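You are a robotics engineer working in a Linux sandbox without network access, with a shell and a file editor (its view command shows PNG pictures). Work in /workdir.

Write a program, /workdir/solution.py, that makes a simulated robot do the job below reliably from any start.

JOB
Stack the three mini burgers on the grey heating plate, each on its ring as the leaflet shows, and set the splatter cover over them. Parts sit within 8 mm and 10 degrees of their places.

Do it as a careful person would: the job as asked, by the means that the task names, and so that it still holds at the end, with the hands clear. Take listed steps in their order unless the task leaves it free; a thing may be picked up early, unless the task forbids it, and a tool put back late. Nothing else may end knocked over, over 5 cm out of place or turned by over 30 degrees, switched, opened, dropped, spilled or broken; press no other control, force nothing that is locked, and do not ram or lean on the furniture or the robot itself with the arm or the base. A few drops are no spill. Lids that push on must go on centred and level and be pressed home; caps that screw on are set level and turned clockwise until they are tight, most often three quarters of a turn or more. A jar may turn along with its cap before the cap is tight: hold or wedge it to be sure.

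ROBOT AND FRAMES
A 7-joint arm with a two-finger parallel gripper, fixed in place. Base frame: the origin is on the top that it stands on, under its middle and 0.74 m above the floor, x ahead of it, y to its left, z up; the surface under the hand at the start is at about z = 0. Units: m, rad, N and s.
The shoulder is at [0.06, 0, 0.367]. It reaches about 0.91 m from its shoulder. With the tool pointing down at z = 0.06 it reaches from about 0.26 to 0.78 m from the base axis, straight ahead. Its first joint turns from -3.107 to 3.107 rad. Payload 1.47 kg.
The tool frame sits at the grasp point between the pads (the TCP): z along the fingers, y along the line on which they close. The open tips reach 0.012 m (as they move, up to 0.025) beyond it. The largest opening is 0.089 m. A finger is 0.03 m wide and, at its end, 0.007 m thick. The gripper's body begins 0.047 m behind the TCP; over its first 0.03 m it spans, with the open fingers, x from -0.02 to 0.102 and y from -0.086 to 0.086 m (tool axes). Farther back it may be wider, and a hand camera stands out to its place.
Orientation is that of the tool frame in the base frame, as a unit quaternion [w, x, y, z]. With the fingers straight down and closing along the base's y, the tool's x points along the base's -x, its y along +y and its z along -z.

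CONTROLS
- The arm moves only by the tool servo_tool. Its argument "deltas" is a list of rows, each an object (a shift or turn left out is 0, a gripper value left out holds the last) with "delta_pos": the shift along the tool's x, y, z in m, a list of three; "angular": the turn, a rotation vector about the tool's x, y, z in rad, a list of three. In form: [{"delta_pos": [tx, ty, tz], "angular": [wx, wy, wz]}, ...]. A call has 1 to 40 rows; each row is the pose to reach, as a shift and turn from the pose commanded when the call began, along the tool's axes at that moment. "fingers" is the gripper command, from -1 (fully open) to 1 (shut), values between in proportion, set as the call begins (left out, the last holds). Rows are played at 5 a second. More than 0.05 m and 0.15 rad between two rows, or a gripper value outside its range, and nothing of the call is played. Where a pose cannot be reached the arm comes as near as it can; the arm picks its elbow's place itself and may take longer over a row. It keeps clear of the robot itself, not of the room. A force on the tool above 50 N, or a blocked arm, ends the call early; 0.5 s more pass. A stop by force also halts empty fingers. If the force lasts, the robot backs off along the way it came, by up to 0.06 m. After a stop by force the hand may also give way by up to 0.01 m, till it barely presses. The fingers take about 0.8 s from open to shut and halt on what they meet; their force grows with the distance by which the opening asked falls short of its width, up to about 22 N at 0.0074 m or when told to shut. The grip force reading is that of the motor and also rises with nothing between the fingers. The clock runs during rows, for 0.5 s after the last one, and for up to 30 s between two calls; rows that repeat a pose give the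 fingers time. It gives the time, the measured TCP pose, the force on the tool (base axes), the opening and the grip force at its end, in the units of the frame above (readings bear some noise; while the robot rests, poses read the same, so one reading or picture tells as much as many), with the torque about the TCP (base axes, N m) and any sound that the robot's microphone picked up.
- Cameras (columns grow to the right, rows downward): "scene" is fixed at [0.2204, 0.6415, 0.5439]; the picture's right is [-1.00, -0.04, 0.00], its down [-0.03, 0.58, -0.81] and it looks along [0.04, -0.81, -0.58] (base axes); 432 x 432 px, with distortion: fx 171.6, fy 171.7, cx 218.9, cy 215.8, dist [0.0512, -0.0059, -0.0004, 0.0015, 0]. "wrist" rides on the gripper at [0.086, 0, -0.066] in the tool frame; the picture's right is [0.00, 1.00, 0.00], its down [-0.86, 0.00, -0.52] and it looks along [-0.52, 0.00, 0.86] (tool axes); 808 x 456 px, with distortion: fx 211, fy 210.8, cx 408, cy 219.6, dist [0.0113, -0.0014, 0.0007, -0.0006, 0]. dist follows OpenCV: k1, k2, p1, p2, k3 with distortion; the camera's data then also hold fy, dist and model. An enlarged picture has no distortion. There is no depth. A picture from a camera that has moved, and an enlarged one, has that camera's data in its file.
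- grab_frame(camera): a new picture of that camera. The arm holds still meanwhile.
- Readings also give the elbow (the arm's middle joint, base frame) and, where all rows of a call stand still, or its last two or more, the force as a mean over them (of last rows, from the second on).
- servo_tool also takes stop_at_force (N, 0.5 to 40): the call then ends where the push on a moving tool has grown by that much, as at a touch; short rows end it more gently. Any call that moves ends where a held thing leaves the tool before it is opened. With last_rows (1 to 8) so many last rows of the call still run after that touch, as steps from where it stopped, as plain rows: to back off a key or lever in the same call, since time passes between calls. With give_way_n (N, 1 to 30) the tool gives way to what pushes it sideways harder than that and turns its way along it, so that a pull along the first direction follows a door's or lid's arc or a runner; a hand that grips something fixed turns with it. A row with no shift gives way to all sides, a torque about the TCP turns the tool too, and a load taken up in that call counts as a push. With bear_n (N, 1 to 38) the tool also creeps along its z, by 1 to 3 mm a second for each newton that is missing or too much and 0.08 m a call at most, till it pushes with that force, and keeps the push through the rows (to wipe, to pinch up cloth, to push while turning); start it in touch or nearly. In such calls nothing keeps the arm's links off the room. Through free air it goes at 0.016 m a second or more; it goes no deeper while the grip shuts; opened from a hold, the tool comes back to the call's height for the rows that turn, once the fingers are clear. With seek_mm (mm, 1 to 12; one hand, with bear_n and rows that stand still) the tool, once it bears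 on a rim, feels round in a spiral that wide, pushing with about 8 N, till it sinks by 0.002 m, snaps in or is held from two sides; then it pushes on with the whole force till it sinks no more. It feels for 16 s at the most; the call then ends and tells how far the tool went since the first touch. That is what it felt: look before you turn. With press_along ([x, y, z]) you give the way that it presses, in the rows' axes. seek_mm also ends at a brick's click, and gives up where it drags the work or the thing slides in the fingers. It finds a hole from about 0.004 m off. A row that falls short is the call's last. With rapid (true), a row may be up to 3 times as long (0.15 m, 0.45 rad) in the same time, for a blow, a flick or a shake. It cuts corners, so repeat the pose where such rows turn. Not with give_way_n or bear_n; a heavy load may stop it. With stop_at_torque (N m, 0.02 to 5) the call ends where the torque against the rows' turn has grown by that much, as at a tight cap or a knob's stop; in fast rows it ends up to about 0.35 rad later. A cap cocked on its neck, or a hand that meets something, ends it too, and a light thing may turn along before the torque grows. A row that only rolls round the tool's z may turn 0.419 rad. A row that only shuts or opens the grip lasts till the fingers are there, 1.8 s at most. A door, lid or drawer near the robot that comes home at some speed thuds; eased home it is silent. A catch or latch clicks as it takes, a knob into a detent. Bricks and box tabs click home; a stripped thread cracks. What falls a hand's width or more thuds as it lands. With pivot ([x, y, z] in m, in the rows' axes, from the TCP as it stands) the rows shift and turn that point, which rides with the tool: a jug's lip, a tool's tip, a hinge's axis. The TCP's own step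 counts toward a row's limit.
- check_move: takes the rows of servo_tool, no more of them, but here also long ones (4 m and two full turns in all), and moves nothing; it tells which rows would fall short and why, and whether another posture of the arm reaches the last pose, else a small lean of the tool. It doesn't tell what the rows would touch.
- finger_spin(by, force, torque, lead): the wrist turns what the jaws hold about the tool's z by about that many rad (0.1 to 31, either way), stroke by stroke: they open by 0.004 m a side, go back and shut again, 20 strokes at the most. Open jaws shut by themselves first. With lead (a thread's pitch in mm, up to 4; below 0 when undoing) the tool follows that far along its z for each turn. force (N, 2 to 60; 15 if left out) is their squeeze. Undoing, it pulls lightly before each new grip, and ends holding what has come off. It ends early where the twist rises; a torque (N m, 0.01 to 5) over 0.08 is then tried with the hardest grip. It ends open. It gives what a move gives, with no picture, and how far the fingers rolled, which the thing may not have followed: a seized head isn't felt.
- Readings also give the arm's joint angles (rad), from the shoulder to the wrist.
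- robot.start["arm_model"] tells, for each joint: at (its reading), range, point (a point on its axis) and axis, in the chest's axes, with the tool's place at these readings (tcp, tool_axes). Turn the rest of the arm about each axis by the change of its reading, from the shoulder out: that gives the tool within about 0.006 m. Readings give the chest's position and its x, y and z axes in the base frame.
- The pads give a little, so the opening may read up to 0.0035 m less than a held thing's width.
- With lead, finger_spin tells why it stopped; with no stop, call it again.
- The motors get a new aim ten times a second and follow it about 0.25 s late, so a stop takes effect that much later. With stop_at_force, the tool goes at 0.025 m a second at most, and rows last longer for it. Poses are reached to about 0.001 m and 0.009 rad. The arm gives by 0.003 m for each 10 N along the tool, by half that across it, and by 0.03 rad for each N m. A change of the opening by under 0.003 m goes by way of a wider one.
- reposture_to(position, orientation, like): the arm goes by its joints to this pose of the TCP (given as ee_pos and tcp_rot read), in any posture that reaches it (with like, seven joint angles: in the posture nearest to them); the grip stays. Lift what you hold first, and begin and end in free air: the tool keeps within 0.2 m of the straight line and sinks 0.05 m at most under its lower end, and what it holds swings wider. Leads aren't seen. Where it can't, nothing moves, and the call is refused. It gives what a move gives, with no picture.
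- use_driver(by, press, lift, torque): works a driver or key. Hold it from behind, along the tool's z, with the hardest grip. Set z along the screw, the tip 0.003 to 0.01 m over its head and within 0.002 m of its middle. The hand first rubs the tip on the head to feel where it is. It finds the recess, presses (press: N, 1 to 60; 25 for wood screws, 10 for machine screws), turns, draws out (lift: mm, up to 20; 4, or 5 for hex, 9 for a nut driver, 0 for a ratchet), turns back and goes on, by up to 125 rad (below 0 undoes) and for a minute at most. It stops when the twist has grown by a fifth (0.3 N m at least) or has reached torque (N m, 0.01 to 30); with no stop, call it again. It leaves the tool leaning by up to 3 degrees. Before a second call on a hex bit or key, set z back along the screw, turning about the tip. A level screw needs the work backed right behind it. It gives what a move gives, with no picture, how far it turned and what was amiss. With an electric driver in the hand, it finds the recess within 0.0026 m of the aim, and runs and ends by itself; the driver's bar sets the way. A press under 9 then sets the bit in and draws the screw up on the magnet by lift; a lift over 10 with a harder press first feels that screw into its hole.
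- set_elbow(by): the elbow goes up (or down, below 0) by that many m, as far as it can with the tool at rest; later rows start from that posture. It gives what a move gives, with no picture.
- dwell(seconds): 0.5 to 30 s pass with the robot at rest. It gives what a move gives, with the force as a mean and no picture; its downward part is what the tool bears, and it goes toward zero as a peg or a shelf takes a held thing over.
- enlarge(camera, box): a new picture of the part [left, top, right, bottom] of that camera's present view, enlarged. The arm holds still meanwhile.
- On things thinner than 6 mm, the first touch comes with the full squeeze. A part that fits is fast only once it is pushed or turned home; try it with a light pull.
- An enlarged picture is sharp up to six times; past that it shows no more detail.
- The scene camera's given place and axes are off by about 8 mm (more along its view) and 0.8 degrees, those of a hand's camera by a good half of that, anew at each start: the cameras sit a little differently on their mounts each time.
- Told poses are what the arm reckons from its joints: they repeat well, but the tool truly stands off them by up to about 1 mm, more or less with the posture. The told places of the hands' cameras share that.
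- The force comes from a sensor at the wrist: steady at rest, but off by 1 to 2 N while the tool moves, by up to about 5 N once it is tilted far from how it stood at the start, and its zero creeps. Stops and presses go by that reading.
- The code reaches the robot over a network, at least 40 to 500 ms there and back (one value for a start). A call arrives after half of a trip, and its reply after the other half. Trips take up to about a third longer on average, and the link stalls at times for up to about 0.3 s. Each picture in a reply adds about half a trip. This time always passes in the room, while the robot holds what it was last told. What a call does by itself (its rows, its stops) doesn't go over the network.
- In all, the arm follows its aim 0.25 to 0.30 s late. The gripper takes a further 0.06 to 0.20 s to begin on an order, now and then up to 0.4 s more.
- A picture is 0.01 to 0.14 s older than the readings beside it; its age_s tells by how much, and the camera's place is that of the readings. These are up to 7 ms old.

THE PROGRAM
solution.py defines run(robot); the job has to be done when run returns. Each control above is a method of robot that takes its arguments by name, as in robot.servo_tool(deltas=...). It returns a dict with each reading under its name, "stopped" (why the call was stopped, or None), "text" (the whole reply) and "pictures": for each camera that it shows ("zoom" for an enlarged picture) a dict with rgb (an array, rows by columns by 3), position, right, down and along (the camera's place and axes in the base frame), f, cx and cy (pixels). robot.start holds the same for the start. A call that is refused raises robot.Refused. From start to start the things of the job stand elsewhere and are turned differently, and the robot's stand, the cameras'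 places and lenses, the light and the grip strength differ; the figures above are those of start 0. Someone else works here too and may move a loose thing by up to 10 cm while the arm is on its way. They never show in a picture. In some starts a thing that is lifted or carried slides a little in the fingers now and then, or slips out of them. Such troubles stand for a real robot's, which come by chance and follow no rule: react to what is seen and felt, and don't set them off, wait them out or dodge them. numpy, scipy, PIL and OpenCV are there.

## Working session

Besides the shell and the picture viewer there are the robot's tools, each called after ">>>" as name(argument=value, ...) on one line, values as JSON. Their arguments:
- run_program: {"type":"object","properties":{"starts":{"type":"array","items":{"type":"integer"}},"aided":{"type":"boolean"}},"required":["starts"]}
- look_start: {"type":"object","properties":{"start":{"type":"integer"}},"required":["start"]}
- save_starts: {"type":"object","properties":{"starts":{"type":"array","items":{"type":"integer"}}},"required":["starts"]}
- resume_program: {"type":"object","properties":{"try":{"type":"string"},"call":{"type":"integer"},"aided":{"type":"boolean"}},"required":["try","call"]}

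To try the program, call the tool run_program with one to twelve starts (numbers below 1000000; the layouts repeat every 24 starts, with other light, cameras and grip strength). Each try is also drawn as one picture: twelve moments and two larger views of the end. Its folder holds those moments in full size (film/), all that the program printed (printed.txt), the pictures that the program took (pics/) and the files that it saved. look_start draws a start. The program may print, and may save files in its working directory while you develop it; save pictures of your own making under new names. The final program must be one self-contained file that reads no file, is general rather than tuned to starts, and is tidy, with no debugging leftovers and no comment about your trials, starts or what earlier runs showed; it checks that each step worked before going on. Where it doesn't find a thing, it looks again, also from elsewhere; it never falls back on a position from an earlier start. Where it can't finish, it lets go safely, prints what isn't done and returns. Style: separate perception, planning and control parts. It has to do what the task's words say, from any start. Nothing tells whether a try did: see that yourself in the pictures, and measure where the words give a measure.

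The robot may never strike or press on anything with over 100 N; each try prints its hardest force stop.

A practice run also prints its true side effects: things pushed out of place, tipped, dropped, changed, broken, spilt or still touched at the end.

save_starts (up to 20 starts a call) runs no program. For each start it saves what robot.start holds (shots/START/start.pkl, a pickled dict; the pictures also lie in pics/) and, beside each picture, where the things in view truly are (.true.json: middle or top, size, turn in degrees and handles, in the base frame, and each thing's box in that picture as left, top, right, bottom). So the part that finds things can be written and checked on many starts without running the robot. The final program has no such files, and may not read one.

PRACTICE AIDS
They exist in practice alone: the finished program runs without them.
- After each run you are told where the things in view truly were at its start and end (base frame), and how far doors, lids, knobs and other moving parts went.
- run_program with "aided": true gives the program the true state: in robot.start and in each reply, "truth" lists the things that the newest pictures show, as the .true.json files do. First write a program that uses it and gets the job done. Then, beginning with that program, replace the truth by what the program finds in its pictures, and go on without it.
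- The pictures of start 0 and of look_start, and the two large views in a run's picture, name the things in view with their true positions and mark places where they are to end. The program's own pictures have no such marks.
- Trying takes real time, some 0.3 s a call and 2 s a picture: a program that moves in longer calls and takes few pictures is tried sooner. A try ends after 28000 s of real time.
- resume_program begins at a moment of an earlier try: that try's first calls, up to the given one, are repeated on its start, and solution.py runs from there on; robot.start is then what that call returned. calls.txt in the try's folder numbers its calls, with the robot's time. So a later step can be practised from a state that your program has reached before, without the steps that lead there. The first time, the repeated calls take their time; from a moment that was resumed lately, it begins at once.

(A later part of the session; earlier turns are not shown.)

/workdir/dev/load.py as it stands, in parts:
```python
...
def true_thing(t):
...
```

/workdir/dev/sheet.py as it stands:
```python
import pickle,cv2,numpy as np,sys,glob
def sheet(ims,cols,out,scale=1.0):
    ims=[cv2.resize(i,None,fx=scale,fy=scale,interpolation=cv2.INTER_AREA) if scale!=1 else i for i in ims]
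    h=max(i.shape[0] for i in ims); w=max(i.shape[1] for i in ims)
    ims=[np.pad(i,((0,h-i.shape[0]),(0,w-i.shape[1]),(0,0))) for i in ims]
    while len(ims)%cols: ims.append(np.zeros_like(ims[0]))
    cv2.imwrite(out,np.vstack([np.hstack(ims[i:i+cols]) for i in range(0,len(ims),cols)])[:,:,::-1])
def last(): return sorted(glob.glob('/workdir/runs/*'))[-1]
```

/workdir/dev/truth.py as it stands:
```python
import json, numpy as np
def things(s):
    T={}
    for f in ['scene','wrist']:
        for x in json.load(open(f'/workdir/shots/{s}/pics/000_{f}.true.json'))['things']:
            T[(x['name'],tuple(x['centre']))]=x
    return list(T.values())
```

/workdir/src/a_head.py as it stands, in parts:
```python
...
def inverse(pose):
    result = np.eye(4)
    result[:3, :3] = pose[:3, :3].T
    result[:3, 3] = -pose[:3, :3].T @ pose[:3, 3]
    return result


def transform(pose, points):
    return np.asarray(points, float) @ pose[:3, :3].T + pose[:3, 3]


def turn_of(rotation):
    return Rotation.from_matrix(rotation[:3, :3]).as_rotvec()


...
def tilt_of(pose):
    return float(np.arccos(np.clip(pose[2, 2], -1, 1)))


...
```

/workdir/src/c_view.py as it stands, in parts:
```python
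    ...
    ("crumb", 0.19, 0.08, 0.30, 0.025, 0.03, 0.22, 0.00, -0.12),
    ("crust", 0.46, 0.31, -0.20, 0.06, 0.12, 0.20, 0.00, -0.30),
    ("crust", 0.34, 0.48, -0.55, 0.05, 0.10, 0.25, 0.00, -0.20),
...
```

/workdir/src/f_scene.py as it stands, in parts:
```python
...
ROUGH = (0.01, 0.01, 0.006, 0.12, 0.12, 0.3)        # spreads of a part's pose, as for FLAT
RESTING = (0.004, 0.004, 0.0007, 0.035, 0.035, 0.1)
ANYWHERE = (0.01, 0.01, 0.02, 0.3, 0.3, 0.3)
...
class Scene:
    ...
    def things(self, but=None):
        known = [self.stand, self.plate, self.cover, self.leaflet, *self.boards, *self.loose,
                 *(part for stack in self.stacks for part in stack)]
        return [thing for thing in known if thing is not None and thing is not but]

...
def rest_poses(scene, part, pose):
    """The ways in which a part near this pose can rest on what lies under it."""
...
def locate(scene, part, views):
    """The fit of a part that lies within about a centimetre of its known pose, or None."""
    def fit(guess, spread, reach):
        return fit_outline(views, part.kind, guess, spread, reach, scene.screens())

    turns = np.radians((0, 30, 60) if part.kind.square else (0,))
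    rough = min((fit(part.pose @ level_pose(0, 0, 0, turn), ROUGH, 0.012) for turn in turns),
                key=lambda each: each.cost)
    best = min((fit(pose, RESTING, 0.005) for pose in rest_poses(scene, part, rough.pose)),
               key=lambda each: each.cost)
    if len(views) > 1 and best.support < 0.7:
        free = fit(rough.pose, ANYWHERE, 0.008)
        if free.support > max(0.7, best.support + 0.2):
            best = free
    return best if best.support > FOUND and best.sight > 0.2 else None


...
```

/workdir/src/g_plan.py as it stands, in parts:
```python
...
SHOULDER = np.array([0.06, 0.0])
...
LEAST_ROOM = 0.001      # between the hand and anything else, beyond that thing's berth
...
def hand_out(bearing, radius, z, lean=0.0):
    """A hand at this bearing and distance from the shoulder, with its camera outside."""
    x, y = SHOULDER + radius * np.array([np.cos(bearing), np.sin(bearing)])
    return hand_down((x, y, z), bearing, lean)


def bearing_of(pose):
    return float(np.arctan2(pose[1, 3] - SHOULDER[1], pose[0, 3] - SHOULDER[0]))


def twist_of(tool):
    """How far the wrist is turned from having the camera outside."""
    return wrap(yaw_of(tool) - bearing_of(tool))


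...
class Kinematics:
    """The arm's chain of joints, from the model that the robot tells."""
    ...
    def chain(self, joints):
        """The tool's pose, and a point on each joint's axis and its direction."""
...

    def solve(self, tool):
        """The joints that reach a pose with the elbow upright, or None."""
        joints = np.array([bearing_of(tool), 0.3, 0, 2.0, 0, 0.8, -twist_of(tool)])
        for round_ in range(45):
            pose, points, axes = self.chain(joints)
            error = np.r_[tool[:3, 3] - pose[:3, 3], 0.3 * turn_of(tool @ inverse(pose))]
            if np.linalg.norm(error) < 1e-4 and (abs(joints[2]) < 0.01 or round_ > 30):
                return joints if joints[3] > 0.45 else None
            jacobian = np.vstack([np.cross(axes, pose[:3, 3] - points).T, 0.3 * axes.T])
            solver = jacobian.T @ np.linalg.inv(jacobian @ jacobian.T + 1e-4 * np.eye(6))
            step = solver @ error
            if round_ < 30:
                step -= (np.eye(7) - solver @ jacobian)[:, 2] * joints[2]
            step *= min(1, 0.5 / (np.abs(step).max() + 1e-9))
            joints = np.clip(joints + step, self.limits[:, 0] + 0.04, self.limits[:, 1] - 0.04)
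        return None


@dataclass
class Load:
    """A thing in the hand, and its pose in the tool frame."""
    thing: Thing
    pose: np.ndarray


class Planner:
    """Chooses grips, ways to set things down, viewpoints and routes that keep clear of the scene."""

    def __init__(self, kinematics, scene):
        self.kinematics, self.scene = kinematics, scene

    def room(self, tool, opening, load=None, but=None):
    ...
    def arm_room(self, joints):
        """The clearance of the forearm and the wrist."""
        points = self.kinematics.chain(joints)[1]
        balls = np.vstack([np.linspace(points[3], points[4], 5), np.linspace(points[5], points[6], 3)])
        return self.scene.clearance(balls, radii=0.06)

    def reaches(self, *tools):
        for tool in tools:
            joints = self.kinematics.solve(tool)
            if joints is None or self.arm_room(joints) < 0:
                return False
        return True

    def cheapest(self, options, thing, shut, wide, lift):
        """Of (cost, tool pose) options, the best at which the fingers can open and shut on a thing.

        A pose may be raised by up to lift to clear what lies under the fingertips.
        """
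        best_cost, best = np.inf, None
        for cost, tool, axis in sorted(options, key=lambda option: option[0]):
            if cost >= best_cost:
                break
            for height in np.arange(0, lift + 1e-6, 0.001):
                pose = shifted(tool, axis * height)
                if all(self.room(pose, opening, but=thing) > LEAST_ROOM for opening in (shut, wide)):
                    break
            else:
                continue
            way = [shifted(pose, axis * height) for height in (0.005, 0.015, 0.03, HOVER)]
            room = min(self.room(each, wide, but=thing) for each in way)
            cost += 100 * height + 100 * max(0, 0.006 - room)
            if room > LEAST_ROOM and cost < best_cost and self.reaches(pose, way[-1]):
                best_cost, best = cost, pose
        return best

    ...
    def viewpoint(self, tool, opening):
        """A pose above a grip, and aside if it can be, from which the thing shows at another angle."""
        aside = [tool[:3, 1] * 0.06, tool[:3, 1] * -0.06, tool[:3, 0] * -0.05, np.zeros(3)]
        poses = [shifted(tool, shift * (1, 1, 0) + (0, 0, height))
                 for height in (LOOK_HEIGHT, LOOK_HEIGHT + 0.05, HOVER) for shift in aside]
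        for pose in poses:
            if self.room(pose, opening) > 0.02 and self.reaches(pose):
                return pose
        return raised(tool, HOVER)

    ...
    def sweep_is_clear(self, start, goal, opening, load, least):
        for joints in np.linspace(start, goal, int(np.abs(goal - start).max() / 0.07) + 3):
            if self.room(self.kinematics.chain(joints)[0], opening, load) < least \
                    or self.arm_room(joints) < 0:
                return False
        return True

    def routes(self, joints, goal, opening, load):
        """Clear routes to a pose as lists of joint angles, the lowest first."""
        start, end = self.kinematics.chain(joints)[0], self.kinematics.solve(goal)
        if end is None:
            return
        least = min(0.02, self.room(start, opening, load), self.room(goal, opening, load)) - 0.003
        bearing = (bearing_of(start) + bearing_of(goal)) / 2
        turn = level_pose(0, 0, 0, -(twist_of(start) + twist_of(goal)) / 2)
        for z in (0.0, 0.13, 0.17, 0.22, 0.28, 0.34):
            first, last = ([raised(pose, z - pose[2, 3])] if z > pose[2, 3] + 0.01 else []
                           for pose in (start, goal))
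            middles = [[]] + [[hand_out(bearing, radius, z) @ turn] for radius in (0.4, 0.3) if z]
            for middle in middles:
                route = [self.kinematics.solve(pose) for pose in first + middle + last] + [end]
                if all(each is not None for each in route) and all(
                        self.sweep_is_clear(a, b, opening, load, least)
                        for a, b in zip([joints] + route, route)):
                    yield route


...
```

```bash
cd /workdir; python - <<'E'
s=open('src/g_plan.py').read()
a=s.index('    def solve(self, tool):'); b=s.index('@dataclass\nclass Load')
s=s[:a]+'''    def solve(self, tool):
        """The joints that reach a pose, or None.

        The elbow stays upright if it can. Close to the shoulder the forearm rolls aside instead.
        """
        close = np.linalg.norm(tool[:2, 3] - SHOULDER) < 0.4
        side = -1 if twist_of(tool) > 0 else 1
        rolls = [(4, side * roll) for roll in (0.5, -0.5, 1.0, -1.0, 1.5, -1.5) if close]
        for held, angle in [(2, 0.0)] + rolls:
            joints = np.array([bearing_of(tool), 0.3, 0, 2.4, 0, 0.6, -twist_of(tool)])
            joints[held] = angle
            joints = self.converge(tool, joints, np.arange(7) != held)
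            if joints is not None and joints[3] > 0.45:
                return joints
        return None

    def converge(self, tool, joints, free):
        """Damped Newton steps of the free joints toward a pose."""
        for _ in range(30):
            pose, points, axes = self.chain(joints)
            error = np.r_[tool[:3, 3] - pose[:3, 3], 0.3 * turn_of(tool @ inverse(pose))]
            if np.linalg.norm(error) < 1e-4:
                return joints
            jacobian = np.vstack([np.cross(axes, pose[:3, 3] - points).T, 0.3 * axes.T]) * free
            step = jacobian.T @ np.linalg.solve(jacobian @ jacobian.T + 3e-5 * np.eye(6), error)
            step *= min(1, 0.5 / (np.abs(step).max() + 1e-9))
            joints = np.clip(joints + step, self.limits[:, 0] + 0.07, self.limits[:, 1] - 0.07)
        return None


'''+s[b:]
a=s.index('    def reaches('); b=s.index('    def cheapest(')
s=s[:a]+'''    def strain(self, *tools):
        """How awkward the arm's posture is at these poses; endless if one is out of reach."""
        postures = []
        for tool in tools:
            joints = self.kinematics.solve(tool)
            if joints is None or self.arm_room(joints) < 0:
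                return np.inf
            postures.append(joints)
        return 0.2 * np.abs(postures)[:, 4].max() + 0.5 * np.ptp(postures, axis=0)[4]

'''+s[b:]
s=s.replace('''            if room > LEAST_ROOM and cost < best_cost and self.reaches(pose, way[-1]):
                best_cost, best = cost, pose
''','''            if room > LEAST_ROOM and cost < best_cost:
                cost += self.strain(pose, way[-1])
                if cost < best_cost:
                    best_cost, best = cost, pose
''')
s=s.replace("> 0.02 and self.reaches(pose):","> 0.02 and self.strain(pose, tool) < 0.6:")
s=s.replace('''                route = [self.kinematics.solve(pose) for pose in first + middle + last] + [end]
                if all(each is not None for each in route) and all(
                        self.sweep_is_clear(a, b, opening, load, least)
                        for a, b in zip([joints] + route, route)):
''','''                vias = map(self.kinematics.solve, first + middle + last)
                route = [via for via in vias if via is not None] + [end]
                if all(self.sweep_is_clear(a, b, opening, load, least)
                       for a, b in zip([joints] + route, route)):
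''')
open('src/g_plan.py','w').write(s)
s=open('src/f_scene.py').read()
s=s.replace('''    best = min((fit(pose, RESTING, 0.005) for pose in rest_poses(scene, part, rough.pose)),
               key=lambda each: each.cost)''','''    best = min((fit(pose, LEANING if tilt_of(pose) > 0.01 else FLAT, 0.005)
                for pose in rest_poses(scene, part, rough.pose)), key=lambda each: each.cost)''').replace("RESTING = ","LEANING = ")
open('src/f_scene.py','w').write(s)
s=open('src/c_view.py').read()
s=s.replace('''    ("crust", 0.46''','''    ("crumb", 0.24, 0.21, -0.40, 0.02, 0.03, 0.20, 0.00, -0.12),
    ("crust", 0.46''')
open('src/c_view.py','w').write(s)
E
cat > /tmp/v.py <<'E'
exec(open('/workdir/dev/load.py').read())
from truth import things
K=Kinematics(pickle.load(open('shots/0/start.pkl','rb')))
for r in (0.1,0.12,0.14,0.16,0.18,0.2,0.22,0.24):
    for z in (0.03,0.08,0.13,0.2):
        t0=time.time(); q=K.solve(hand_out(0.0,r,z)); print(r,z,q if q is None else q.round(2),'%.3f'%(time.time()-t0))
R=[]
for s in range(24):
    p=[true_thing(t) for t in things(s) if 'plate' in t['name']]
    if p: R.append(np.linalg.norm(transform(p[0].pose,[(x,0,0) for x in RING_PLACES])[:,:2]-SHOULDER,axis=1).round(3).tolist())
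print(R)
E
python /tmp/v.py
```

```text
0.1 0.03 None 0.043
0.1 0.08 None 0.042
0.1 0.13 None 0.042
0.1 0.2 None 0.042
0.12 0.03 None 0.043
0.12 0.08 None 0.042
0.12 0.13 None 0.042
0.12 0.2 None 0.041
0.14 0.03 None 0.039
0.14 0.08 None 0.042
0.14 0.13 None 0.042
0.14 0.2 None 0.042
0.16 0.03 None 0.042
0.16 0.08 None 0.042
0.16 0.13 None 0.042
0.16 0.2 None 0.042
0.18 0.03 [-0.68  0.57  0.88  3.05  1.   -0.52 -0.82] 0.020
0.18 0.08 None 0.042
0.18 0.13 None 0.043
0.18 0.2 [ 2.32  1.53 -2.14  3.08  1.    1.56 -0.77] 0.020
0.2 0.03 [-0.27  0.36  0.41  3.07  0.5  -0.3  -0.37] 0.008
0.2 0.08 [ 2.01  0.61 -1.48  3.03  1.5   0.61 -0.94] 0.032
0.2 0.13 [ 2.21  1.55 -1.64  3.07  1.5   1.55 -0.86] 0.034
0.2 0.2 [ 2.28  1.37 -2.12  3.03  1.    1.43 -0.76] 0.020
0.22 0.03 [-0.    0.33  0.    3.04  0.   -0.22 -0.  ] 0.001
0.22 0.08 [ 2.31  0.05 -2.13  3.09  0.5   0.1  -0.32] 0.009
0.22 0.13 [ 2.37  0.63 -2.04  3.05  1.    0.68 -0.64] 0.020
0.22 0.2 [-0.   -0.76  0.    3.05  0.    0.85 -0.  ] 0.001
0.24 0.03 [-0.    0.33  0.    2.98  0.   -0.17 -0.  ] 0.001
0.24 0.08 [-0.    0.    0.    3.04 -0.    0.1  -0.  ] 0.001
0.24 0.13 [-0.   -0.32  0.    3.06  0.    0.4  -0.  ] 0.001
0.24 0.2 [-0.   -0.64  0.    3.    0.    0.79 -0.  ] 0.001
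[[0.242, 0.292, 0.357], [0.242, 0.292, 0.357], [0.18, 0.216, 0.275], [0.265, 0.223, 0.21], [0.229, 0.237, 0.273], [0.275, 0.327, 0.392], [0.207, 0.241, 0.297], [0.345, 0.291, 0.254], [0.276, 0.323, 0.385], [0.252, 0.306, 0.371], [0.287, 0.345, 0.412], [0.209, 0.24, 0.294], [0.268, 0.315, 0.376], [0.216, 0.219, 0.253], [0.209, 0.21, 0.244], [0.324, 0.263, 0.22], [0.237, 0.192, 0.179], [0.256, 0.312, 0.38], [0.299, 0.234, 0.187], [0.241, 0.273, 0.325], [0.411, 0.342, 0.281], [0.222, 0.261, 0.318], [0.327, 0.276, 0.246], [0.306, 0.236, 0.18]]
```

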